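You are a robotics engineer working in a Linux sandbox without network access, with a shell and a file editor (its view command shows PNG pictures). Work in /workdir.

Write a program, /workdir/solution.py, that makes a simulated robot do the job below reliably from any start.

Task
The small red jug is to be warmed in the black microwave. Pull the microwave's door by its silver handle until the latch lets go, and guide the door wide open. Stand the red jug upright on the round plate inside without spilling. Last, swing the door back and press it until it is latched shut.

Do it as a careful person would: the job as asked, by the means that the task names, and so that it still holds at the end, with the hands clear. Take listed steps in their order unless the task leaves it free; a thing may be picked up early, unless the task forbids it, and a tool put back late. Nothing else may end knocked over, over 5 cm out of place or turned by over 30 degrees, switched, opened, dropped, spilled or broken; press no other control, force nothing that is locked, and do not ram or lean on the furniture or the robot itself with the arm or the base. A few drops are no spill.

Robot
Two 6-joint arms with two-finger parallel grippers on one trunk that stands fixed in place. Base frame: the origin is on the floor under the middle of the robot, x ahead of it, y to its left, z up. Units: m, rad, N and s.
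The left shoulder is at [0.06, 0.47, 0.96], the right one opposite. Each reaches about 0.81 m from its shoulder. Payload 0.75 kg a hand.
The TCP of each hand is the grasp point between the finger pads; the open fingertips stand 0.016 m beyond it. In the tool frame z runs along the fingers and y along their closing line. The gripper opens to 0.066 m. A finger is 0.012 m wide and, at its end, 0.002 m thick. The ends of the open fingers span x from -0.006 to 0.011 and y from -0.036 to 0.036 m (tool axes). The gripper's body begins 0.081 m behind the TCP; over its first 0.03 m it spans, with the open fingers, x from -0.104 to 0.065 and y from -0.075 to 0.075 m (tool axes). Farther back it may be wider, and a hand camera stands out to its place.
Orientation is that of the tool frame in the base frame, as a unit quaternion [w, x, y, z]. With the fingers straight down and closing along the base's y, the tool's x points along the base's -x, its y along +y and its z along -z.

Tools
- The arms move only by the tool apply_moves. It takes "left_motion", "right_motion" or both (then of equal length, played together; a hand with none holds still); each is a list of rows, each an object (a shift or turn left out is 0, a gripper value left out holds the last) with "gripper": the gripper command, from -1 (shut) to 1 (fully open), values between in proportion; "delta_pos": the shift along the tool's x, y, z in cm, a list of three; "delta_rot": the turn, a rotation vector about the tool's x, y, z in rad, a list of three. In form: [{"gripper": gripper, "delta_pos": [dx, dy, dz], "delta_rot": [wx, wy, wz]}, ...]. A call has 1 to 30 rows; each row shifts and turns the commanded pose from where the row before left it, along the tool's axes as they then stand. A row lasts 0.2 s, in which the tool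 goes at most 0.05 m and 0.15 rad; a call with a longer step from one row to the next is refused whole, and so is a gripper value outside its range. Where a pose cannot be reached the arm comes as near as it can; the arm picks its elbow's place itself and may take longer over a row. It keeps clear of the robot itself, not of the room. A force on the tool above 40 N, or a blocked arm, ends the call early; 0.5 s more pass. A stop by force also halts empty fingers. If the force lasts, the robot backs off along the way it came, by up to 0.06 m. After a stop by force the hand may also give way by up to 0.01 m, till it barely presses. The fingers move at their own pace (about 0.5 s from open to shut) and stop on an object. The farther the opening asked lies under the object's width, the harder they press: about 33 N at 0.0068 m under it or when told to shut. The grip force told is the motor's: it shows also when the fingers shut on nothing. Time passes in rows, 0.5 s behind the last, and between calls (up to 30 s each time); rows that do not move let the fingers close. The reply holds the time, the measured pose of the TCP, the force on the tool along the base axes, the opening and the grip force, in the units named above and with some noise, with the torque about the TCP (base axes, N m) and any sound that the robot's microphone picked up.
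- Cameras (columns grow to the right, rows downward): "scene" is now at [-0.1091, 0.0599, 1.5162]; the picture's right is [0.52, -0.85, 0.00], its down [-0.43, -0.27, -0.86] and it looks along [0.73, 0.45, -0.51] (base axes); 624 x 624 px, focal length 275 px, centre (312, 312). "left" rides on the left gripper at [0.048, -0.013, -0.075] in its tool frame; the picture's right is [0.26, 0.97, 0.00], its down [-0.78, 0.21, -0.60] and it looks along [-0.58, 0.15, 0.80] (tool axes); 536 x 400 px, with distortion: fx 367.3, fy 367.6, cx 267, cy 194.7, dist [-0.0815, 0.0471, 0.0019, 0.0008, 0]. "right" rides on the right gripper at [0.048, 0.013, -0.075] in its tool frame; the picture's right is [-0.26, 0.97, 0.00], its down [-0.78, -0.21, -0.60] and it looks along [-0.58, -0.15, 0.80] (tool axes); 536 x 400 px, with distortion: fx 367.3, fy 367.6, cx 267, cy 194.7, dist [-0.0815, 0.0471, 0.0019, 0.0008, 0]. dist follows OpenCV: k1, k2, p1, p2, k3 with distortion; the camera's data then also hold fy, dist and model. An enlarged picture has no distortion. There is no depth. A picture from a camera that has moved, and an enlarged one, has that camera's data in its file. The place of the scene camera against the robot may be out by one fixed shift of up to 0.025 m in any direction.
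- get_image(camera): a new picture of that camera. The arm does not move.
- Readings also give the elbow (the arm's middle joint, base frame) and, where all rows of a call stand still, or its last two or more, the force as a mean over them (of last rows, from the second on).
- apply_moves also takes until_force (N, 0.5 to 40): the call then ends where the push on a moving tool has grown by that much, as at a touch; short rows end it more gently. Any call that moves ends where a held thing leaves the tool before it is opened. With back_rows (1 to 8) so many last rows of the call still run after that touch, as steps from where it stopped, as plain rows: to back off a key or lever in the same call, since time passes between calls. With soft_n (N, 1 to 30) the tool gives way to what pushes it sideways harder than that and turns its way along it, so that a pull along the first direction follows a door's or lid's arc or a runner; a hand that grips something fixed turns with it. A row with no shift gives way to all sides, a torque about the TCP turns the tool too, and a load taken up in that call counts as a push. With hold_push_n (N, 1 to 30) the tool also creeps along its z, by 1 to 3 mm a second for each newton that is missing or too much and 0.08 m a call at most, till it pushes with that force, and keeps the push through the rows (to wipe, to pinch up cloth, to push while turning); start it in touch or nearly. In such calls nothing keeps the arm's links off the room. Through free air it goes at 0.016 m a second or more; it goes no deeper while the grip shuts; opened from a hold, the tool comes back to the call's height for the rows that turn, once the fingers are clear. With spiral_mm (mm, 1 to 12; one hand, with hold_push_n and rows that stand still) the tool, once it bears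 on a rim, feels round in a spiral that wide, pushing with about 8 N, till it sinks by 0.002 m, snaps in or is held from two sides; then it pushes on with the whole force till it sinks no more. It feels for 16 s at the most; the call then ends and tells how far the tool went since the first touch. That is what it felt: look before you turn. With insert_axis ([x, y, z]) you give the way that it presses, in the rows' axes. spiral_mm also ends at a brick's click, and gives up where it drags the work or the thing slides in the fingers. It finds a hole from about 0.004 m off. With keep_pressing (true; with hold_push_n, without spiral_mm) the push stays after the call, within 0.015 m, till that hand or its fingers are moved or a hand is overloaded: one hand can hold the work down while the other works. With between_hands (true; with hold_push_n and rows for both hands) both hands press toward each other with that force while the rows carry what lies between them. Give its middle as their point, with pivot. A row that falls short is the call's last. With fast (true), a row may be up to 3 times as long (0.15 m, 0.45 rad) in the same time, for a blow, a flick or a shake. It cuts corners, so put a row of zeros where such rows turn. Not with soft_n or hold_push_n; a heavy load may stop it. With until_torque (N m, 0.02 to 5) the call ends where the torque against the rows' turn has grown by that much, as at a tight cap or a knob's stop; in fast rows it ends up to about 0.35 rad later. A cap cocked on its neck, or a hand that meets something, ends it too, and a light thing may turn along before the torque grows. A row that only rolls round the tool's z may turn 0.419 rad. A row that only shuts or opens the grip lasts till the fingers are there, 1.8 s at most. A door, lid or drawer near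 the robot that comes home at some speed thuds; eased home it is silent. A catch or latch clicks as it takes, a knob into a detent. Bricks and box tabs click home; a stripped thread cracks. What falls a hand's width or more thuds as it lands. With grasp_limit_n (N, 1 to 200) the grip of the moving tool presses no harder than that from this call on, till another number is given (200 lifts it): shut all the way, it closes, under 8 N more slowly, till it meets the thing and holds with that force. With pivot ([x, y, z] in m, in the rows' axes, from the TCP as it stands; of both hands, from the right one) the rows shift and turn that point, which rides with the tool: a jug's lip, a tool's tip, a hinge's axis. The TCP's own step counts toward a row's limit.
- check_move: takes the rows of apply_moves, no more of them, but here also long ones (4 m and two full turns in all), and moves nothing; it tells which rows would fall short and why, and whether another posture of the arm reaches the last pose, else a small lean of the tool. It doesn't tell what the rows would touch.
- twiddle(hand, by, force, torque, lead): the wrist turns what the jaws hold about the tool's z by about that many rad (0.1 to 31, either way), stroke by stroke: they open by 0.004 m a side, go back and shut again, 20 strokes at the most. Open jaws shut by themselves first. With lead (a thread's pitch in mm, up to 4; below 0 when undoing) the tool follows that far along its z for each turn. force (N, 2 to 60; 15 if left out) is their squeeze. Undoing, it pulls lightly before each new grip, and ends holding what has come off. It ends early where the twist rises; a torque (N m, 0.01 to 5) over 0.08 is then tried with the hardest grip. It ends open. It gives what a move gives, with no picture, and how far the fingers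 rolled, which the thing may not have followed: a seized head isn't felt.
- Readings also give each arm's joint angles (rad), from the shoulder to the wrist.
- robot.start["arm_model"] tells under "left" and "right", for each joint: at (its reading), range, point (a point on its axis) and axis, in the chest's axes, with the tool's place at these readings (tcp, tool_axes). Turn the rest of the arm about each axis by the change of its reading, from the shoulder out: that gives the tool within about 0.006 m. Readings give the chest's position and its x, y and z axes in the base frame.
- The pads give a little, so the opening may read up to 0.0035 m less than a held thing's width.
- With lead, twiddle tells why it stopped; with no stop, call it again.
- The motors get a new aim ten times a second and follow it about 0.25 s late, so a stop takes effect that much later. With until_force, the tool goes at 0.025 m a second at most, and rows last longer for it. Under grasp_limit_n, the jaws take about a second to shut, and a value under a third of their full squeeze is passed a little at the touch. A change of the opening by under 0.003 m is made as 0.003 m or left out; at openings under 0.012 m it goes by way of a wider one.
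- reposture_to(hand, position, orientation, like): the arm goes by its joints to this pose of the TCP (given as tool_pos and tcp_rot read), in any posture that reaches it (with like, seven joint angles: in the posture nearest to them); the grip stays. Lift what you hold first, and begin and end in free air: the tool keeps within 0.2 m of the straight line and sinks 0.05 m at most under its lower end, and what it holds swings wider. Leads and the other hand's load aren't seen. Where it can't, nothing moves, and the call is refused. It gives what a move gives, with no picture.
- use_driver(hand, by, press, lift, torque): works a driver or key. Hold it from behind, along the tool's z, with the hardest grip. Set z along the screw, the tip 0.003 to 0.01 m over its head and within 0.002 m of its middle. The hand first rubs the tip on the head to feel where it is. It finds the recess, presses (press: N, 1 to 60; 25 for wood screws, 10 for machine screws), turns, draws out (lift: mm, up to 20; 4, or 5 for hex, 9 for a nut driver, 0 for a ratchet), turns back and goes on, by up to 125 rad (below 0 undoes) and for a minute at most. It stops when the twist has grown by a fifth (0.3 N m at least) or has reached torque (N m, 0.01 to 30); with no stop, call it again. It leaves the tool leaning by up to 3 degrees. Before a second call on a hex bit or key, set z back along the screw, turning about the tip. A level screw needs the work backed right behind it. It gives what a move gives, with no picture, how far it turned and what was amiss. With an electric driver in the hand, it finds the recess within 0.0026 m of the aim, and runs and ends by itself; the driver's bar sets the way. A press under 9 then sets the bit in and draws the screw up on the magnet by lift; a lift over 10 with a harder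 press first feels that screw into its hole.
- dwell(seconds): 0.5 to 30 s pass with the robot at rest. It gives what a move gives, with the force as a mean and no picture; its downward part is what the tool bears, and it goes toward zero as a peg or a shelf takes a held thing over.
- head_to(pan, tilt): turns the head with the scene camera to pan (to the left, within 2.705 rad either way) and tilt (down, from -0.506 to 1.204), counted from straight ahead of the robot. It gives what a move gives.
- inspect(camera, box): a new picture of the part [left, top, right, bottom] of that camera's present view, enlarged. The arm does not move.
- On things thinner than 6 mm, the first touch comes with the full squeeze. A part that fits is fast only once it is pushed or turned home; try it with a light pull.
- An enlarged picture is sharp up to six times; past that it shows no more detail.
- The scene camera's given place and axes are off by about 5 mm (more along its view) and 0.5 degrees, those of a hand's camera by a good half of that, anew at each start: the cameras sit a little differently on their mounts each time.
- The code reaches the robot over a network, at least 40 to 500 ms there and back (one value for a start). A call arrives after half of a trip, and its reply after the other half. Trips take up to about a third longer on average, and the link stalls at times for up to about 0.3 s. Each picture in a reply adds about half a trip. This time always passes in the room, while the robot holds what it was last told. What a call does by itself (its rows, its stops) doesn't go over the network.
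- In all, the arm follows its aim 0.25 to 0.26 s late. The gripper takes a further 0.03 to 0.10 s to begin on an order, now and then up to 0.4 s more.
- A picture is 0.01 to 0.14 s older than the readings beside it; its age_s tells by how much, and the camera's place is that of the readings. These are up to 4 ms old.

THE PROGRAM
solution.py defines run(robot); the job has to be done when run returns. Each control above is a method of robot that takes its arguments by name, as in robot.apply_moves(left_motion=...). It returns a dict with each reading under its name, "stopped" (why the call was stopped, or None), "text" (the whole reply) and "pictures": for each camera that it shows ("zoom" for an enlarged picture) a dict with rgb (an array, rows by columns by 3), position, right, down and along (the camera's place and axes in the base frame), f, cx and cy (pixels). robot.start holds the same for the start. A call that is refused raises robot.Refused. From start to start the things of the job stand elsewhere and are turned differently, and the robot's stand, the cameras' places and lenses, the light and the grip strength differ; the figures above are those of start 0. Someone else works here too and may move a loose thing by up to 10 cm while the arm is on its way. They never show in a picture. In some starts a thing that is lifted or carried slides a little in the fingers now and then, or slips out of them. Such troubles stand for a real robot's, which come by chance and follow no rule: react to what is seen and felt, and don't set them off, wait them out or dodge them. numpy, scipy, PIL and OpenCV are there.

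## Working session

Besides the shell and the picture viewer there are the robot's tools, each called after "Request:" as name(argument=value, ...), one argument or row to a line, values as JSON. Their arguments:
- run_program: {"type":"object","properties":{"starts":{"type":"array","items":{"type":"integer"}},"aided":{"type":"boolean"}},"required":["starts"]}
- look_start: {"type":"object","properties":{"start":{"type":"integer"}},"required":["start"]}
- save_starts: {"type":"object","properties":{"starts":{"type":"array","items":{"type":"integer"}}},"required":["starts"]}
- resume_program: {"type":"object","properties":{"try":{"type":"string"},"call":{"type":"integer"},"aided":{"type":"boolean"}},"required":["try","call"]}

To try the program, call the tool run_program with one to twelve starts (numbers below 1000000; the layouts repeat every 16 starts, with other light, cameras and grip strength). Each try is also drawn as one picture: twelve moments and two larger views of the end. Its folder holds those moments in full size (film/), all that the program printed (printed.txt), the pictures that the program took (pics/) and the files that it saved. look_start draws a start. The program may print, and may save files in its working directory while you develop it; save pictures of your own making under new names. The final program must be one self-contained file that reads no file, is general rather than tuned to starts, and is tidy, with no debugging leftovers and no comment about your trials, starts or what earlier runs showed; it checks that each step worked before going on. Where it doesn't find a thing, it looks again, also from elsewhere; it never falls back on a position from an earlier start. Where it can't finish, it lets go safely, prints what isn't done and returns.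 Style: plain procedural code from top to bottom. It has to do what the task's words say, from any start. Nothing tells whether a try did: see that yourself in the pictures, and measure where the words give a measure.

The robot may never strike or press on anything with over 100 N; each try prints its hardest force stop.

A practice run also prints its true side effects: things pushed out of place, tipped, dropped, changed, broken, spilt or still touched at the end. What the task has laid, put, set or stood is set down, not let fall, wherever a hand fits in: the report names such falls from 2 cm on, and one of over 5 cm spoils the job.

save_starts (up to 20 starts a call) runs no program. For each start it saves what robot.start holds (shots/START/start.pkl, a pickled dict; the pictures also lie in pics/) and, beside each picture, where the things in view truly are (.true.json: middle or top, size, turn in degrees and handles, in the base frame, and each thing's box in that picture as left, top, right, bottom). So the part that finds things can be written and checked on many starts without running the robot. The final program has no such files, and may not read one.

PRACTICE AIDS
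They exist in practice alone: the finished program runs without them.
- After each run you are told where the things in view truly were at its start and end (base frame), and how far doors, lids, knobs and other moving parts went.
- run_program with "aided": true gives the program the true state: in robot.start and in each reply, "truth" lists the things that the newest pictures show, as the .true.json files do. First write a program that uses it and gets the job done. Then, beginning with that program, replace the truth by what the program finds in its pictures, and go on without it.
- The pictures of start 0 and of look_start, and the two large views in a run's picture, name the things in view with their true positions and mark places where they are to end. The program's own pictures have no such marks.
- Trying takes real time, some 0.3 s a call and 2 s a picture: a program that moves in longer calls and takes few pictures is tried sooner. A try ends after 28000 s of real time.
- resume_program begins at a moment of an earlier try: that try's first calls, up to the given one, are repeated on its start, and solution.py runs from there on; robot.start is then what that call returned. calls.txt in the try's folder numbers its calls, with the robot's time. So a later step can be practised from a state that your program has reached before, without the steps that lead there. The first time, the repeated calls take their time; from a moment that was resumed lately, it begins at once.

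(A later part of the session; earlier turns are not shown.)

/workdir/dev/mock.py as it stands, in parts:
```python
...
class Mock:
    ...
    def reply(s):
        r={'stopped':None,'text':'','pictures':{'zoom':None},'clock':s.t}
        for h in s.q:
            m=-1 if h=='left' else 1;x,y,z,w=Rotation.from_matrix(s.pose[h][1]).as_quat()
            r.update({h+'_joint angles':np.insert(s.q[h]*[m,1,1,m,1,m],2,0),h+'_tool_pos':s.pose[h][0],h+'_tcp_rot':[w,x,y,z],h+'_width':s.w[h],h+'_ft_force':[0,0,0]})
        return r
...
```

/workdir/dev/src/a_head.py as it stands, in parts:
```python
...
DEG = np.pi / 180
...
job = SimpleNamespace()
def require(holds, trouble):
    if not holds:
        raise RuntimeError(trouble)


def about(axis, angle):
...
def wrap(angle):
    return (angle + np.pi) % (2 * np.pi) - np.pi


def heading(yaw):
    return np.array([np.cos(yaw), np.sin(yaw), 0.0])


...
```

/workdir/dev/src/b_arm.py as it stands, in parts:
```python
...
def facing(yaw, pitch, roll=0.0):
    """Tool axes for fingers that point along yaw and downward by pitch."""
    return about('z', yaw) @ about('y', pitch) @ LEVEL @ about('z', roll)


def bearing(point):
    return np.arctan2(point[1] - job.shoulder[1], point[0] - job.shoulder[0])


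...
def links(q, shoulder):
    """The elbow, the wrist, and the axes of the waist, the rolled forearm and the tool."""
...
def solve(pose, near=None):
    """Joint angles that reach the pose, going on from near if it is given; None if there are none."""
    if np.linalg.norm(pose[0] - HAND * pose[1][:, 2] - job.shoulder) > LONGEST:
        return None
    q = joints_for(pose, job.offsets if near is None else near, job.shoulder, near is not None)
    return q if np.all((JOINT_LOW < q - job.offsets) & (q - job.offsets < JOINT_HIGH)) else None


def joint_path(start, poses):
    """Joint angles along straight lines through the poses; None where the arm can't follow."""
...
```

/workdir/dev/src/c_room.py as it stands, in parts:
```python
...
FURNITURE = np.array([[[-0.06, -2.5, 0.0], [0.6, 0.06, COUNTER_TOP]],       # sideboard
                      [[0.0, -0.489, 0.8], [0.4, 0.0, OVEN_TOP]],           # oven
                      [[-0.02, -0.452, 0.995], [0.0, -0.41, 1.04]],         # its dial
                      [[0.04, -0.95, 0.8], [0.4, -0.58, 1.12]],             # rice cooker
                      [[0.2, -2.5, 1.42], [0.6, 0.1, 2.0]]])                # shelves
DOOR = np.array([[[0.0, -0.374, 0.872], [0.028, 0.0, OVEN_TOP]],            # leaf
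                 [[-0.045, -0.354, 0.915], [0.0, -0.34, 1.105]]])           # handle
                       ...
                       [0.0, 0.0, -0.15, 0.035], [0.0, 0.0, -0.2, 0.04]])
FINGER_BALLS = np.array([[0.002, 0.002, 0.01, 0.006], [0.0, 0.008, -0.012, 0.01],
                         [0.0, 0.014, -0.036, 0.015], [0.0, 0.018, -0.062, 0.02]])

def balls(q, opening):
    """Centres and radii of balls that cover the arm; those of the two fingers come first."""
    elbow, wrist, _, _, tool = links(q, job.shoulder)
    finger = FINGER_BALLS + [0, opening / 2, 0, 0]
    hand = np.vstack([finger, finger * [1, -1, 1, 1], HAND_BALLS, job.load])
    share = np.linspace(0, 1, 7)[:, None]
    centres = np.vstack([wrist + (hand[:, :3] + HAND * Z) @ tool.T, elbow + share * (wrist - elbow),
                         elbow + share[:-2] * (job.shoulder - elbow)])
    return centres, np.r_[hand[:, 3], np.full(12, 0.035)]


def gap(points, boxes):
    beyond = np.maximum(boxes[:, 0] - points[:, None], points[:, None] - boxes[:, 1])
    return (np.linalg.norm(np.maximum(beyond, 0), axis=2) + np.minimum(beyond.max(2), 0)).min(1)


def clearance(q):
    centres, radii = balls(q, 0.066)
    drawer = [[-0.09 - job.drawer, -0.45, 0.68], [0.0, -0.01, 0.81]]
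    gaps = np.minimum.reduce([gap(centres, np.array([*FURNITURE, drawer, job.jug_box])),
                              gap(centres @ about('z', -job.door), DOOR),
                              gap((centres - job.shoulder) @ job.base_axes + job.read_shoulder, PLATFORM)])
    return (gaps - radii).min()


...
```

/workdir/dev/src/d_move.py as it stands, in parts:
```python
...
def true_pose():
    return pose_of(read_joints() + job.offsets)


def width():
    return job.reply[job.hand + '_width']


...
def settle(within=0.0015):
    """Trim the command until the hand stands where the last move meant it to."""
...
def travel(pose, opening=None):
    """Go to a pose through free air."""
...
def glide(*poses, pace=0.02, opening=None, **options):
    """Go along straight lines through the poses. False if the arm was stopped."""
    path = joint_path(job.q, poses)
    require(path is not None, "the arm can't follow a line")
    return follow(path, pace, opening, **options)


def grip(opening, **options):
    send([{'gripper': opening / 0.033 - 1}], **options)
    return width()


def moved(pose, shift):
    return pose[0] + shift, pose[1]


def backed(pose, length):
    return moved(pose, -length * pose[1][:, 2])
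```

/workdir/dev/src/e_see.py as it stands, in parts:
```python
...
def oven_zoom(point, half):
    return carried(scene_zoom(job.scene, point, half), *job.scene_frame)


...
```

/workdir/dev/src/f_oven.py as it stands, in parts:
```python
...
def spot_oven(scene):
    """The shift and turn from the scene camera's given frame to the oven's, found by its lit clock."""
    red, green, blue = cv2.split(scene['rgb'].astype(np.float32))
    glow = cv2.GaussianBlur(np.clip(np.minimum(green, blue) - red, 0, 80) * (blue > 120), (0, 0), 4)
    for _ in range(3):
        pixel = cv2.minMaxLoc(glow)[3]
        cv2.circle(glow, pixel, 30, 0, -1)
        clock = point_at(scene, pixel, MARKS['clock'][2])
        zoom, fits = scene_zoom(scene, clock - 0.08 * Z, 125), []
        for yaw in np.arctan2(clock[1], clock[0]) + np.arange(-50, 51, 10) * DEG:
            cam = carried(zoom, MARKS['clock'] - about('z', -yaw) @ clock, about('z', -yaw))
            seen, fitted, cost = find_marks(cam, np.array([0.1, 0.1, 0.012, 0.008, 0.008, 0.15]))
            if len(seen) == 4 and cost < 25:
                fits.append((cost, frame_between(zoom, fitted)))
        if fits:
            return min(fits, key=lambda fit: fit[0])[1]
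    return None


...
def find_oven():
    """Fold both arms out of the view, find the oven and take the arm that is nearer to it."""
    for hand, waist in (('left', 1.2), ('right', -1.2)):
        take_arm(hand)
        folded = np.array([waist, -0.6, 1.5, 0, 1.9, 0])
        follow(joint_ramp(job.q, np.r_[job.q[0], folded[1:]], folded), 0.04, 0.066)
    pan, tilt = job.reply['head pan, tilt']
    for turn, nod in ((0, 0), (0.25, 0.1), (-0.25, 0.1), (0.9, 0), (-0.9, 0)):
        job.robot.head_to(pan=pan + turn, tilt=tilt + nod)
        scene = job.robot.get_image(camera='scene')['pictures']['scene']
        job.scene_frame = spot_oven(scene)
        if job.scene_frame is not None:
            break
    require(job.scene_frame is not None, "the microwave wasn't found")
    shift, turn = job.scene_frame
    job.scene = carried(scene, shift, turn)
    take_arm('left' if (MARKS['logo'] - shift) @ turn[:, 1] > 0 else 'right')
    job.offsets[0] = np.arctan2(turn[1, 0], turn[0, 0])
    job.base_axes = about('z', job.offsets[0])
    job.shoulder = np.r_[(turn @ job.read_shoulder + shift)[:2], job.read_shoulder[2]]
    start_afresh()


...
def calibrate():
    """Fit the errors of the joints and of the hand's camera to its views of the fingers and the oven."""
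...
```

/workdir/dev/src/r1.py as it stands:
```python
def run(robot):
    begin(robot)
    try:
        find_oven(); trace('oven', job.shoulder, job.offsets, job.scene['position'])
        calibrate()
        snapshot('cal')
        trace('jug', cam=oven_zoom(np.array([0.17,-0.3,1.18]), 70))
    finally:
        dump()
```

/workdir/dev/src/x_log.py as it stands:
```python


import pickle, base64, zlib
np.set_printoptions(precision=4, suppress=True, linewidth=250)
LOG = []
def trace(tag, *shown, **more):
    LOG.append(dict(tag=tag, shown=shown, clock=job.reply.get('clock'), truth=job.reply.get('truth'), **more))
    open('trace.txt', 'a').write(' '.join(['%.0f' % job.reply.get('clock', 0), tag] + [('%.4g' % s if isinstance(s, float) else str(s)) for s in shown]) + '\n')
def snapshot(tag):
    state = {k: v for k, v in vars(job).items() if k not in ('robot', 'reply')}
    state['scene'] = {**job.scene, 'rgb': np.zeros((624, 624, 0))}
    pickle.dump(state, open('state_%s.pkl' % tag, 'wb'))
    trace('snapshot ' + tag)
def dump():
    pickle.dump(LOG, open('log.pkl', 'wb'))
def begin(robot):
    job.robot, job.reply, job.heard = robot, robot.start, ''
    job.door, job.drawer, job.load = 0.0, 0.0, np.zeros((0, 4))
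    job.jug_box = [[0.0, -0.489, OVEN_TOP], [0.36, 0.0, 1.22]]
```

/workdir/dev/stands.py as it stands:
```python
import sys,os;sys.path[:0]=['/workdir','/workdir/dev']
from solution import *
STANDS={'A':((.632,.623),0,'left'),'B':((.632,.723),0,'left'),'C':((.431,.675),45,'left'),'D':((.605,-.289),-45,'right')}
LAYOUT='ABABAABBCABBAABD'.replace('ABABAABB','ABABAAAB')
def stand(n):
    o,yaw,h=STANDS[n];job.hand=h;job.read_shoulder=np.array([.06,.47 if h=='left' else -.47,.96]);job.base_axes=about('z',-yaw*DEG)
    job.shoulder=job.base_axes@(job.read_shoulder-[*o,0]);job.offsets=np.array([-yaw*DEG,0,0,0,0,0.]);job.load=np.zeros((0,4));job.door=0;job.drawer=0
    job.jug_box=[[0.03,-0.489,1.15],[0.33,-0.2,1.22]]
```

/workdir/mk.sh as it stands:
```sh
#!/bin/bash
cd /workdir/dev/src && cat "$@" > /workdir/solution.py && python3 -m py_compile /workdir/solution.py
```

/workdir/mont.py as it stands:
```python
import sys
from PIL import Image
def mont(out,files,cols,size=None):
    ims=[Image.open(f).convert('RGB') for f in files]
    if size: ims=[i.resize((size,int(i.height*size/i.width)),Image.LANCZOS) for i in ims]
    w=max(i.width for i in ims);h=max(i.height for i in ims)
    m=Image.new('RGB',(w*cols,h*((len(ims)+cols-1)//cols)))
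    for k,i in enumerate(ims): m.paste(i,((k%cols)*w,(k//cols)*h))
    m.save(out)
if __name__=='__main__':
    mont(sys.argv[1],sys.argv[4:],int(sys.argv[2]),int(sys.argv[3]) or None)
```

```bash
cd /workdir/dev/src; python3 - <<'E'
s=open('f_oven.py').read()
s=s.replace('''    glow = cv2.GaussianBlur(np.clip(np.minimum(green, blue) - red, 0, 80) * (blue > 120), (0, 0), 4)
''','''    dark_round = cv2.blur((scene['rgb'].max(2) < 110).astype(np.float32), (31, 31))
    glow = cv2.GaussianBlur(np.maximum(np.minimum(green, blue) - red, 0) * (blue > 150), (0, 0), 4) * dark_round ** 2
''').replace("folded = np.array([waist, -0.6, 1.5, 0, 1.9, 0])","folded = np.array([waist, -0.4, 1.3, 0, 1.9, 0])")
s=s.replace("if len(seen) == 4 and cost < 25:\n                fits.append((cost,","if len(seen) >= 3 and 'logo' in seen and cost < 25:\n                fits.append((cost - 25 * len(seen),")
open('f_oven.py','w').write(s)
E
cd ..; cat > t11.py <<'E'
from stands import *
def ok(th,al,pt,z):
    P=about('z',-th)@[-.038,-.347,z];q=solve((P,facing(al-th,pt)))
    if q is None or (abs(q[4])<.3 and abs(q[3])>.3) or abs(q[3])>1.45: return -1
    c,r=balls(q,.03);g=np.minimum(gap(c,FURNITURE),gap(c@about('z',-th),DOOR[:1]))-r
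    return min(g[:8].min()+.01,g[8:].min())
AL=np.arange(-60,141,10)
for n in 'ABCD':
    stand(n)
    for pt,z in((30,1.02),(50,1.04),(65,1.06),(80,1.08)):
        print(n,pt,z,end=': ')
        for th in (0,15,30,45,60,75,85,90,100):
            a=[al for al in AL if ok(th*DEG,al*DEG,pt*DEG,z)>.015]
            print(th,'[%s]'%('%d..%d%s'%(a[0],a[-1],'' if len(a)==(a[-1]-a[0])//10+1 else '*') if a else ''),end=' ')
        print()
    print('   radial',[round(np.degrees(bearing(about('z',-th*DEG)@[-.038,-.347,0]))+th) for th in (0,15,30,45,60,75,85,90,100)])
E
cd ..; ./mk.sh a_head.py b_arm.py c_room.py d_move.py e_see.py f_oven.py x_log.py r1.py; cd dev; python3 t11.py; cat e4.py; cat ../runs/009_start20/printed.txt | cut -c1-220 | head -70
```

```text
A 30 1.02: 0 [-50..40*] 15 [-50..70*] 30 [-50..70*] 45 [-50..70*] 60 [-50..70] 75 [-40..70] 85 [-10..70] 90 [0..70] 100 [30..70] 
A 50 1.04: 0 [-40..40] 15 [-40..60] 30 [-40..60] 45 [-40..60] 60 [-40..60] 75 [-40..60] 85 [-40..60] 90 [-30..60] 100 [0..60] 
A 65 1.06: 0 [-30..30] 15 [-30..60] 30 [-30..60] 45 [-30..60] 60 [-30..60] 75 [-30..60] 85 [-30..60] 90 [-30..60] 100 [-20..60] 
A 80 1.08: 0 [] 15 [-20..40] 30 [-20..40] 45 [-20..40] 60 [-20..40] 75 [-20..40] 85 [-20..40] 90 [-20..40] 100 [-20..40] 
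   radial [-20, -6, 11, 33, 63, 99, 121, 130, 147]
B 30 1.02: 0 [-50..40*] 15 [-50..70*] 30 [-50..70*] 45 [-50..70*] 60 [-50..70] 75 [-10..70] 85 [10..70] 90 [20..70] 100 [40..70] 
B 50 1.04: 0 [-40..40] 15 [-40..60] 30 [-40..60] 45 [-40..60] 60 [-40..60] 75 [-40..60] 85 [-10..60] 90 [10..60] 100 [30..60] 
B 65 1.06: 0 [-30..30] 15 [-30..60] 30 [-30..60] 45 [-30..60] 60 [-30..60] 75 [-30..60] 85 [-30..60] 90 [-20..60] 100 [10..60] 
B 80 1.08: 0 [-20..20] 15 [-20..40] 30 [-20..40] 45 [-20..40] 60 [-20..40] 75 [-20..40] 85 [-20..40] 90 [-20..40] 100 [-10..40] 
   radial [-10, 6, 26, 52, 84, 116, 134, 142, 156]
C 30 1.02: 0 [-50..20*] 15 [-20..50] 30 [-50..70*] 45 [-50..70*] 60 [-50..70] 75 [-50..70] 85 [-50..70*] 90 [-50..-10] 100 [-50..20] 
C 50 1.04: 0 [-40..10] 15 [-40..50] 30 [-40..60] 45 [-40..60] 60 [-40..60] 75 [-40..60] 85 [-40..60*] 90 [-40..10] 100 [-40..30] 
C 65 1.06: 0 [-30..-10] 15 [-30..50] 30 [-30..60] 45 [-30..60] 60 [-30..60] 75 [-30..60] 85 [-30..60] 90 [-30..60] 100 [-30..60] 
C 80 1.08: 0 [] 15 [-20..20] 30 [-20..40] 45 [-20..40] 60 [-20..40] 75 [-20..40] 85 [-20..40] 90 [-20..40] 100 [-20..40] 
   radial [-52, -43, -33, -23, -11, 5, 23, 37, 85]
D 30 1.02: 0 [-50..30] 15 [-50..70] 30 [-30..70] 45 [10..70] 60 [40..70] 75 [70..70] 85 [] 90 [] 100 [] 
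D 50 1.04: 0 [-40..40] 15 [-40..60] 30 [-40..60] 45 [-20..60] 60 [30..60] 75 [60..60] 85 [] 90 [] 100 [] 
D 65 1.06: 0 [-30..30] 15 [-30..60] 30 [-30..60] 45 [-20..60] 60 [0..60] 75 [60..60] 85 [] 90 [] 100 [] 
D 80 1.08: 0 [-20..20] 15 [-20..40] 30 [-20..40] 45 [-20..40] 60 [0..40] 75 [-20..40*] 85 [] 90 [] 100 [] 
   radial [37, 70, 108, 138, 159, 176, 185, 189, 197]
def run(robot):
    o,yaw=mframe(robot)
    init(robot,'left' if o[1]>0 else 'right');keep('start',robot.start)
    W=lambda v:o+Rz(yaw)@np.array(v,float)
    side=1 if G['hand']=='left' else -1
    def view(p,yw,pitch,tag):
        P=W(p);M=tool(yaw+D(yw),D(pitch))
        if ik(P,M) is None: print('skip',tag);return
        go(jway(P,M),step=0.04,turn=0.14,tag=tag);pic(G['hand'],tag)
    view([-0.22,-0.33,1.15],-20,65,'v1')
    zoom(W([0,-0.25,1.03]),105,'front');zoom(truth('jug')['centre'],52,'jug')
    view([-0.2,-0.36,1.05],-20,45,'v2')
    view([-0.2,-0.36,1.0],-20,25,'v3')
    view([-0.14,-0.38,1.12],-10,70,'v4')
    view([-0.18,-0.38,1.2],-10,75,'v5')
    view([-0.16,-0.40,1.0],0,15,'v6')
    view([-0.16,-0.33,1.02],-35,30,'v7')
    view([-0.14,-0.38,1.25],-15,50,'v8')
    view([-0.10,-0.38,1.22],-15,20,'v9')
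    def hand(th,out=0,up=0,pitch=50):
        return W(Rz(-D(th))@np.array([-0.038-out,-0.347,1.04+up])),tool(yaw-D(th-30),D(pitch))
    def back(th,d):
        p,M=hand(th);return p-d*M[:,2],M
    go(jway(*back(0,0.05)),grip=0.6,tag='pre');settle(*back(0,0.05));pic(G['hand'],'pre')
    go([hand(0)],tag='at',step=0.015);settle(*hand(0));pic(G['hand'],'at');zoom(G['p']+[0,0,0.03],60)
    grip(-1);pic(G['hand'],'held')
    for th in (2,4,6,9,12): go([hand(th)],step=0.005,tag='pull%d'%th)
    top=95 if yaw==0 else 70
    for t0 in range(12,top,21): go([hand(t) for t in np.linspace(t0,min(top,t0+21),8)[1:]],tag='swing')
    print(truth('microwave door'))
    grip(0.3);go([back(top,0.05),(back(top,0.05)[0]+[0,0,0.13],hand(top,pitch=55)[1])],tag='off');robot.dwell(seconds=2)
    zoom(W([0.05,-0.2,1.0]),90,'cavity');zoom(W([-0.2,0,1.05]),130,'door');print(truth('microwave door'))
    if yaw==0:
        go(jway(W([-0.2,-0.2,1.25]),tool(yaw,D(70))),grip=1)
        view([-0.2,-0.2,1.03],-5,40,'in1');view([-0.1,-0.2,0.99],-5,40,'in2');view([-0.1,-0.2,0.98],-5,18,'in3')
    save()
v1 t 1.6 p [0.4089 0.2962 1.1484] err [-3.1  3.2 -1.6] ypr [-19.8  65.7  -0.5] e [0.1 0.8 0.6] F [-9.4, 5.8, -7.3] w 0.066 q [0.492, -0.145, 0.0, 1.497, -0.061, 1.37, 0.154] [] []
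v2 t 4.2 p [0.4361 0.2621 1.042 ] err [ 4.1 -0.9 -8. ] ypr [-19.2  46.6   0.8] e [1.1 1.3 0.3] F [12.4, -5.8, 2.9] w 0.066 q [0.585, -0.176, 0.0, 2.012, -0.312, 0.586, 0.431] [] []
v3 t 7.3 p [0.4328 0.2625 1.005 ] err [ 0.8 -0.5  5. ] ypr [-20.5  24.7  -0.2] e [-0.2 -0.2 -0.5] F [1.0, 1.5, 5.2] w 0.066 q [0.616, -0.175, 0.0, 2.377, 0.906, -0.298, -0.773] [] []
v4 t 11.7 p [0.4901 0.2417 1.1185] err [-1.9 -1.3 -1.5] ypr [-10.9  70.   -0.4] e [-0.1  0.  -0.5] F [-16.3, 9.1, -10.6] w 0.066 q [0.536, 0.246, 0.0, 1.091, -0.117, 1.478, 0.342] [] []
v5 t 13.5 p [0.4517 0.2455 1.2002] err [-0.3  2.5  0.2] ypr [-9.2 74.8  0.6] e [ 0.1 -0.2  0.2] F [-15.5, 11.6, -16.4] w 0.066 q [0.565, 0.337, 0.0, 0.634, -0.11, 1.925, 0.342] [] []
v6 t 19.7 p [0.474  0.2222 0.9894] err [  2.   -0.8 -10.6] ypr [-0.  16.1  1. ] e [ 0.9  1.1 -0.3] F [10.5, -10.0, -6.2] w 0.066 q [0.84, 0.171, 0.0, 2.133, 1.269, -0.846, -0.848] [] []
v7 t 22.9 p [0.4735 0.2914 1.0112] err [ 1.5 -1.6 -8.8] ypr [-35.   31.2  -0.1] e [0.6 1.  0.1] F [11.9, -6.3, -2.6] w 0.066 q [0.288, -0.113, 0.0, 2.208, 1.412, 0.278, -1.578] [] []
v8 t 27.3 p [0.4898 0.2423 1.2502] err [-2.2 -0.7  0.2] ypr [-15.3  50.4   0. ] e [ 0.1  0.3 -0.3] F [-13.3, 10.7, -17.2] w 0.066 q [0.564, 0.164, 0.0, 0.855, -0.188, 1.456, 0.253] [] []
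v9 t 30.0 p [0.537  0.2377 1.2074] err [  5.   -5.3 -12.6] ypr [-14.5  21.7   0.8] e [1.1 1.5 0.2] F [13.3, -10.0, 6.3] w 0.066 q [0.557, -0.028, 0.0, 1.532, -0.572, 0.536, 0.607] [] []
pre t 34.0 p [0.5648 0.261  1.0778] err [-1.4  1.1 -0.5] ypr [30.2 50.2  0.5] e [ 0.2  0.4 -0.2] F [-16.1, 11.4, -8.2] w 0.053 q [0.606, 0.436, 0.0, 1.051, -0.635, 1.363, 1.168] [] []
settle 0 left [-1.4  1.1 -0.5] [ 0.2  0.4 -0.2] lead [ 1.4 -1.1  0.5]
at t 35.6 p [0.593 0.274 1.044] err [-1. -2.  4.] ypr [29.9 50.1  0. ] e [-0.   0.  -0.2] F [0.8, -0.2, 5.0] w 0.053 q [0.552, 0.497, 0.0, 1.066, -0.632, 1.267, 1.171] [] []
settle 1 left [ 0.7  0.5 -0.5] [-0.   0.  -0.2] lead [ 0.3  1.5 -3.5]
grip t 38.0 p [0.5954 0.2818 1.0382] err [0.4 3.8 2.2] ypr [31.1 50.1  0.5] e [0.2 0.3 0.6] F [-1.1, 0.6, 7.5] w 0.0118 q [0.538, 0.499, 0.0, 1.082, -0.635, 1.257, 1.18] [] []
pull2 t 39.4 p [0.5908 0.2828 1.0385] err [ 8.9  5.3 -1.5] ypr [28.8 48.9 -0.4] e [ 0.3 -1.1  1.1] F [26.3, -10.3, 11.7] w 0.0118 q [0.541, 0.457, 0.0, 1.161, -0.654, 1.199, 1.194] [] []
pull4 t 40.6 p [0.576  0.2848 1.0382] err [ 6.1  5.3 -1.8] ypr [27.8 49.5  0.3] e [ 0.4 -0.4  1.6] F [15.4, -7.0, 9.2] w 0.0118 q [0.55, 0.4, 0.0, 1.248, -0.651, 1.171, 1.189] [] []
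pull6 t 41.8 p [0.5638 0.2874 1.0383] err [ 5.9  5.5 -1.7] ypr [25.4 49.6  0. ] e [ 0.2 -0.4  1.4] F [14.2, -6.6, 8.9] w 0.0118 q [0.552, 0.34, 0.0, 1.34, -0.648, 1.122, 1.182] [] []
pull9 t 43.4 p [0.5454 0.2914 1.0385] err [ 5.2  5.2 -1.5] ypr [23.1 49.9  0.5] e [ 0.3 -0.   1.7] F [13.4, -5.6, 8.5] w 0.0118 q [0.557, 0.264, 0.0, 1.45, -0.644, 1.075, 1.162] [] []
pull12 t 44.8 p [0.5279 0.2966 1.0382] err [ 5.2  5.1 -1.8] ypr [20.  49.8  0.4] e [ 0.3 -0.1  1.7] F [14.1, -5.4, 8.7] w 0.0118 q [0.559, 0.187, 0.0, 1.56, -0.637, 1.019, 1.138] [] []
swing t 46.8 p [0.4145 0.3559 1.0379] err [ 3.4  3.2 -2.1] ypr [-1.3 50.1  0.6] e [0.4 0.1 1.2] F [13.5, -3.0, 6.3] w 0.0118 q [0.456, -0.325, 0.0, 2.138, -0.414, 0.723, 0.646] [] []
swing t 49.0 p [0.3302 0.4481 1.0414] err [ 1.3 -1.7  1.4] ypr [-24.6  49.3  -0.6] e [-0.6 -0.4 -0.2] F [8.6, -0.7, 6.9] w 0.012 q [-0.211, -0.679, 0.0, 2.375, 0.517, 0.913, -0.841] [] []
swing t 51.0 p [0.2914 0.5666 1.0458] err [ 4.4 -3.3  5.8] ypr [-42.8  48.    1.7] e [-0.6 -2.3  0.9] F [5.6, -5.9, 1.4] w 0.012 q [-0.953, -0.401, 0.0, 2.192, 0.728, 1.496, -1.845] [] []
swing t 53.1 p [0.2931 0.6863 1.0457] err [ 3.5 -4.8  5.7] ypr [-62.9  48.5   1.8] e [-0.8 -1.7  0.8] F [0.1, -9.3, 9.5] w 0.0118 q [-1.093, 0.075, 0.0, 1.693, 0.586, 1.803, -2.213] [] []
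{'name': 'microwave door', 'centre': [0.445, 0.624, 1.011], 'handles': [[0.289, 0.69, 1.011]], 'moves': 'turns', 'axis': [0.0, 0.0, -1.0], 'pivot': [0.632, 0.623, 1.005], 'now': 94.7, 'shut_open': [0.0, 100.0]}
grip t 54.1 p [0.288  0.6905 1.0394] err [-1.6 -0.6 -0.6] ypr [-64.7  49.4   0.3] e [-0.5 -0.5  0.1] F [0.1, -2.1, 4.0] w 0.0427 q [-1.1, 0.089, 0.0, 1.691, 0.559, 1.805, -2.227] [] []
STOP None
off t 55.9 p [0.2734 0.7222 1.1633] err [0. 0. 0.] ypr [-64.7  52.9   0.1] e [0. 0. 0.] F [-6.8, -14.1, -10.6] w 0.0427 q [-1.148, 0.157, 0.0, 1.159, 0.597, 2.19, -2.018] [] ['left hand out of reach, approached as far as
{'name': 'microwave door', 'centre': [0.445, 0.625, 1.011], 'handles': [[0.289, 0.69, 1.011]], 'moves': 'turns', 'axis': [0.0, 0.0, -1.0], 'pivot': [0.632, 0.623, 1.005], 'now': 94.8, 'shut_open': [0.0, 100.0]}
go t 63.7 p [0.4384 0.4211 1.2383] err [  6.4  -1.9 -11.7] ypr [ 1.3 72.3  1.7] e [ 0.5  2.3 -0.4] F [0.5, 0.2, -5.4] w 0.0658 q [0.157, 0.056, 0.0, 0.902, -0.058, 1.878, 0.122] [] []
in1 t 67.3 p [0.4343 0.422  1.0238] err [ 2.3 -1.  -6.2] ypr [-4.7 41.7  0.5] e [0.5 1.7 0. ] F [12.2, -2.2, 1.6] w 0.0658 q [0.159, -0.368, 0.0, 2.295, -0.159, 0.377, 0.19] [] []
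in2 t 68.7 p [0.5272 0.4233 0.9872] err [-4.8  0.3 -2.8] ypr [-5.  40.9  0.3] e [ 0.3  0.9 -0.2] F [-10.9, 0.4, 0.2] w 0.0658 q [0.105, -0.016, 0.0, 2.082, -0.058, 0.22, 0.061] [] []
in3 t 70.8 p [0.5331 0.422  0.9827] err [ 1.1 -1.   2.7] ypr [-5.1 18.2  0.2] e [ 0.2  0.2 -0.1] F [1.5, 0.9, 7.1] w 0.0658 q [0.108, 0.045, 0.0, 2.309, 0.042, -0.466, -0.035] [] []
```

```bash
cd /workdir/dev; cat > t12.py <<'E'
from stands import *
SHELL=np.array([[[0.028,-.025,.86],[.4,0,1.15]],[[0,-.489,.86],[.4,-.368,1.15]],[[.028,-.489,1.127],[.4,0,1.15]],[[.028,-.489,.86],[.4,0,.902]],[[.07,-.32,.86],[.32,-.07,.912]]])
stand('C')
for th in (50,60,70,80,90,100):
    best=[]
    for jx in (.11,.14,.17,.194):
      for jy in (-.25,-.195,-.14):
        for yw in range(-50,51,10):
            for pt in (12,18,24):
                q=solve((np.array([jx,jy,.957]),facing(yw*DEG,pt*DEG)))
                if q is None: continue
                c,r=balls(q,.052);g1=(gap(c,SHELL)-r).min();g2=(gap(c@about('z',-th*DEG),DOOR)-r).min()
                best.append((min(g1+.015,g2),g1,g2,jx,jy,yw,pt,q))
    for jx in (.11,.14,.194):
        b=max([x for x in best if x[3]==jx],key=lambda x:x[0]);print(th,np.array(b[1:7]),b[7])
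E
python3 t12.py; cd ..; python3 mont.py pics/m.png 3 620 $(ls runs/009_start20/pics/*_zoom.png | tail -2) $(ls runs/009_start20/pics/*_left.png | tail -1)
```

```text
50 [ 0.0241 -0.026   0.11   -0.14   40.     24.    ] [-0.7821  0.7528  1.1563  1.1976  1.3562 -1.8491]
50 [ -0.0346  -0.0227   0.14    -0.14   -50.      24.    ] [-0.2667  0.4803  1.6529  1.4631 -0.5508 -1.1699]
50 [ -0.0324  -0.003    0.194   -0.14   -50.      12.    ] [-0.2224  0.6701  1.4603  1.19   -0.6918 -0.9345]
60 [ 0.0241 -0.0257  0.11   -0.195  30.     24.    ] [-0.8439  0.7855  1.0946  1.2162  1.2666 -1.7818]
60 [ -0.0346  -0.0205   0.14    -0.14   -50.      24.    ] [-0.2667  0.4803  1.6529  1.4631 -0.5508 -1.1699]
60 [ -0.0324  -0.003    0.194   -0.14   -50.      12.    ] [-0.2224  0.6701  1.4603  1.19   -0.6918 -0.9345]
70 [ 0.0176 -0.0278  0.11   -0.195  30.     18.    ] [-0.8575  0.8063  1.124   1.3332  1.2906 -1.8665]
70 [ -0.0346  -0.0188   0.14    -0.14   -50.      24.    ] [-0.2667  0.4803  1.6529  1.4631 -0.5508 -1.1699]
70 [ -0.0324  -0.0032   0.194   -0.14   -50.      12.    ] [-0.2224  0.6701  1.4603  1.19   -0.6918 -0.9345]
80 [ 0.0241 -0.0204  0.11   -0.25    0.     24.    ] [-0.8321  0.6323  1.38    1.4167  0.7526 -1.7811]
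80 [ -0.0346  -0.0209   0.14    -0.14   -50.      24.    ] [-0.2667  0.4803  1.6529  1.4631 -0.5508 -1.1699]
80 [ -0.0324  -0.0044   0.194   -0.14   -50.      12.    ] [-0.2224  0.6701  1.4603  1.19   -0.6918 -0.9345]
90 [  0.0241  -0.0186   0.11    -0.25   -30.      24.    ] [-0.6554  0.5008  1.6168 -0.7715 -0.173   0.7101]
90 [ 0.0156 -0.02    0.14   -0.14    0.     18.    ] [-0.6245  0.5014  1.6938 -1.225  -0.6324  0.9315]
90 [ -0.0324  -0.0065   0.194   -0.14   -50.      12.    ] [-0.2224  0.6701  1.4603  1.19   -0.6918 -0.9345]
100 [  0.0081  -0.031    0.11    -0.195  -40.      12.    ] [-0.47    0.4717  1.835   0.4276 -0.5627 -0.3197]
100 [  0.0013  -0.0283   0.14    -0.14   -20.      12.    ] [-0.4827  0.4674  1.8429 -0.2551 -0.5427  0.1918]
100 [  0.0056  -0.035    0.194   -0.14   -20.      24.    ] [-0.4259  0.5551  1.5199 -0.6957 -0.1096  0.6614]
```

View /workdir/pics/m.png

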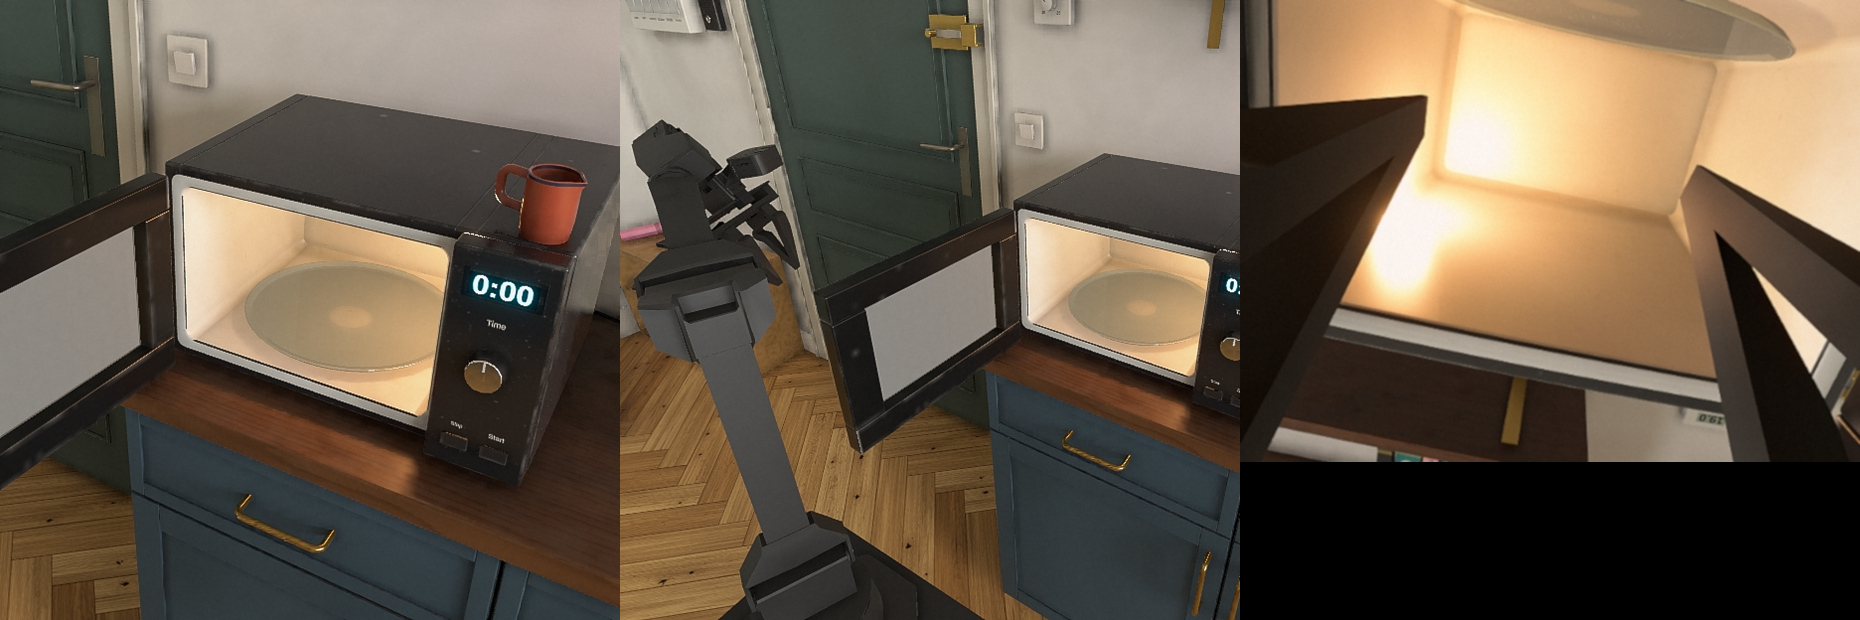

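```bash
cd /workdir/dev/src; python3 - <<'E'
s=open('c_room.py').read()
s=s.replace('''def clearance(q):
    centres, radii = balls(q, 0.066)
''','''def clearance(q, opening=0.066, door=DOOR, angle=None):
    centres, radii = balls(q, opening)
''').replace("gap(centres @ about('z', -job.door), DOOR),","gap(centres @ about('z', -(job.door if angle is None else angle)), door),")
s=s.replace('''    elbow, wrist, _, _, tool = links(q, job.shoulder)
''','''    elbow, wrist, waist, _, tool = links(q, job.shoulder)
    upper_arm = 0.3 * waist @ about('y', q[1])[:, 2]
''').replace("elbow + share[:-2] * (job.shoulder - elbow)])","job.shoulder + share[2:] * upper_arm])").replace("np.full(12, 0.035)]","0.045, [0.035] * 6, [0.025] * 4, 0.04]")
s=s.replace('''FINGER_BALLS = np.array([[0.002, 0.002, 0.01, 0.006], [0.0, 0.008, -0.012, 0.01],
                         [0.0, 0.014, -0.036, 0.015], [0.0, 0.018, -0.062, 0.02]])''','''FINGER_BALLS = np.array([[0.002, 0.002, 0.01, 0.006], [0.0, 0.007, -0.012, 0.009],
                         [0.0, 0.012, -0.036, 0.014], [0.0, 0.016, -0.062, 0.018]])''')
open('c_room.py','w').write(s)
E
cat > g_door.py <<'E'


# ---------------------------------------------------------------- the door

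HANDLE = np.array([-0.038, -0.347, 1.04])


def handle_pose(angle, swing=None):
    """The hand on the handle. It may roll round the bar, from one slant to the door to another."""
    wide, pitch, first, last = swing or job.swing
    return about('z', -angle) @ HANDLE, facing(first + (last - first) * angle / wide - angle, pitch)


def door_arc(start, end):
    return [handle_pose(angle) for angle in np.linspace(start, end, int(abs(end - start) / (3 * DEG)) + 2)]


def swing_is_free(swing):
    q = solve(backed(handle_pose(0, swing), 0.05))
    for angle in np.linspace(0, swing[0], 13):
        path = None if q is None else joint_path(q, [handle_pose(angle, swing)])
        if path is None or abs(path[-1][4]) < 0.3 or clearance(path[-1], 0.012, DOOR[:1], angle) < 0.003:
            return False
        q = path[-1]
    return joint_path(q, [backed(handle_pose(swing[0], swing), 0.05)]) is not None


def plan_swing():
    slants = sorted(((first, last) for first in range(-30, 41, 10) for last in range(first, 101, 10)),
                    key=lambda pair: abs(pair[0] - 20) + abs(pair[1] - 40))
    for wide in (92, 86, 80):
        for pitch in (45, 30, 15):
            for first, last in slants:
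                swing = tuple(np.radians([wide, pitch, first, last]))
                if swing_is_free(swing):
                    return swing
    require(False, "the arm can't follow the door")


def holds_handle():
    return 0.007 < width() < 0.02


def take_handle():
    pose = handle_pose(job.door)
    travel(backed(pose, 0.05), 0.045)
    glide(pose, pace=0.012)
    settle()
    grip(0.0)
    trace('handle', job.door / DEG, width(), true_pose()[0] - pose[0])
    return holds_handle()


def leave_handle():
    grip(0.035)
    start = true_pose()
    glide(backed(handle_pose(job.door), 0.05), pace=0.012)


def door_angle():
    place = true_pose()[0]
    return wrap(np.arctan2(HANDLE[1], HANDLE[0]) - np.arctan2(place[1], place[0]))


def open_door():
    job.swing = plan_swing()
    trace('swing', np.degrees(job.swing))
    for _ in range(3):
        if take_handle():
            job.shut = door_angle() if job.door == 0 else job.shut
            if glide(*door_arc(job.door, job.door + 8 * DEG), pace=0.005) and holds_handle():
                trace('pulled', door_angle() / DEG, width(), job.heard, job.reply[job.hand + '_ft_force'])
                glide(*door_arc(job.door + 8 * DEG, job.swing[0]), pace=0.018)
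                settle(0.003)
            trace('swung', door_angle() / DEG, width(), job.heard, job.reply[job.hand + '_ft_force'], true_pose()[0] - handle_pose(door_angle())[0])
            if holds_handle():
                job.door = max(door_angle(), 0.0)
        leave_handle()
        if job.door > job.swing[0] - 5 * DEG:
            return
    require(False, "the door didn't open")


def shut_door():
    require(take_handle(), "the open door's handle wasn't caught")
    glide(*door_arc(job.door, 8 * DEG), pace=0.018)
    job.heard = ''
    glide(*door_arc(8 * DEG, 0), pace=0.004)
    for depth in (0.004, 0.008, 0.012, 0.016):
        trace('press', depth, (door_angle() - job.shut) / DEG, width(), job.heard, job.reply[job.hand + '_ft_force'])
        if 'click' in job.heard:
            break
        glide(moved(handle_pose(0), depth * X), pace=0.003)
    trace('pressed', (door_angle() - job.shut) / DEG, width(), job.heard, job.reply[job.hand + '_ft_force'])
    glide(handle_pose(0), pace=0.005)
    job.door = 0.0
    leave_handle()
E
cat > r1.py <<'E'
def run(robot):
    begin(robot)
    try:
        find_oven(); trace('oven', job.shoulder, job.offsets, job.scene['position'])
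        calibrate()
        trace('jug', cam=oven_zoom(np.array([0.17,-0.3,1.18]), 70))
        snapshot('cal')
        open_door()
        snapshot('open')
        trace('door', cam=oven_zoom(np.array([-0.2,-0.1,1.05]), 150))
        travel((job.shoulder+0.3*heading(bearing([0.1,-0.4]))+0.3*Z,facing(bearing([0.1,-0.4]),50*DEG)))
        trace('door', cam=oven_zoom(np.array([-0.2,-0.1,1.05]), 150))
        shut_door()
    finally:
        dump()
E
cd /workdir; cat > b.sh <<'E'
#!/bin/bash
cd /workdir/dev/src; /workdir/mk.sh $(ls [a-w]_*.py) x_log.py $1
E
chmod +x b.sh; ./b.sh r1.py; cat > dev/t13.py <<'E'
from stands import *
import time
for n in 'ABCD':
    stand(n);t=time.time();job.swing=plan_swing();print(n,np.degrees(job.swing),time.time()-t)
    p=joint_path(solve(backed(handle_pose(0),.05)),door_arc(0,job.swing[0])+[backed(handle_pose(job.swing[0]),.05)]);print(np.array(p)[::12]);job.door=job.swing[0];print(p[-1],solve(backed(handle_pose(job.swing[0]),.05)),clearance(p[-1]),clearance(p[-1],.035))
E
cd dev; python3 t13.py
```

```text
A [92. 45. 20. 40.] 0.007360935211181641
[[-0.6051  0.3058  1.3023  0.6954  1.1207 -1.1324]
 [-0.5626  0.1428  1.653   0.7071  0.8596 -1.1096]
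 [-0.5073 -0.2666  2.1203  0.568   0.6396 -0.8191]
 [-0.1344 -0.6492  2.4002 -0.1771  0.6178  0.2476]
 [ 0.7109 -0.6546  2.4032 -0.795   1.2074  1.4578]
 [ 1.0993 -0.2659  2.1196 -0.7433  1.5703  1.9761]
 [ 1.2397  0.0168  1.6949 -0.6662  1.857   2.0959]]
[ 1.2397  0.0168  1.6949 -0.6662  1.857   2.0959] [ 1.2397  0.0168  1.6949 -0.6662  1.857   2.0959] 0.03225473457481668 0.021218346790262632
B [92. 45. 20. 40.] 0.0064029693603515625
[[-0.3975  0.1381  1.5398  0.6381  0.9377 -0.9928]
 [-0.3196  0.0062  1.8281  0.5966  0.6851 -0.8744]
 [-0.1266 -0.375   2.2146  0.1285  0.5222 -0.1756]
 [ 0.455  -0.5837  2.3625 -0.682   0.8505  1.0597]
 [ 1.0351 -0.3657  2.2069 -0.8057  1.3715  1.7554]
 [ 1.2261  0.0303  1.7986 -0.7057  1.6699  2.0513]
 [ 1.3108  0.3447  1.2436 -0.6682  1.9977  2.0739]]
[ 1.3108  0.3447  1.2436 -0.6682  1.9977  2.0739] [ 1.3108  0.3447  1.2436 -0.6682  1.9977  2.0739] 0.032254734574816625 0.02121834679026252
C [86. 45. 10. 80.] 1.1670310497283936
[[-1.1952  0.7029  0.6437  0.7656  1.5903 -1.2714]
 [-1.2156  0.5437  1.0413  0.7759  1.413  -1.4315]
 [-1.3915  0.2576  1.4921  0.7997  1.3804 -1.6343]
 [-1.5834 -0.0219  1.8619  0.7974  1.4112 -1.7925]
 [-1.8103 -0.3295  2.1765  0.7645  1.521  -1.9138]
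 [-2.1414 -0.6887  2.4212  0.6945  1.784  -2.0369]]
[-2.5135 -0.7285  2.3226  0.5818  2.1048 -2.2518] [-2.5135 -0.7285  2.3226  0.5818  2.1048 -2.2518] 0.006033324329551788 0.018606867987937502
D [80. 45. 20. 90.] 2.1684811115264893
[[ 1.1047 -0.8317  2.3679 -0.5898  1.0588  0.9046]
 [ 1.3958 -0.755   2.4533 -0.7556  1.1296  1.2939]
 [ 1.9571 -0.5014  2.3093 -0.7854  1.4723  1.8079]
 [ 2.1017 -0.1361  1.9904 -0.7467  1.562   1.9679]
 [ 2.0912  0.225   1.539  -0.7414  1.647   1.9269]
 [ 2.0427  0.6162  0.8932 -0.773   1.8236  1.7404]]
[ 2.0937  0.6925  0.6625 -0.805   1.9683  1.6624] [ 2.0937  0.6925  0.6625 -0.805   1.9683  1.6624] -0.0019649262374882674 0.012583709055383396
```

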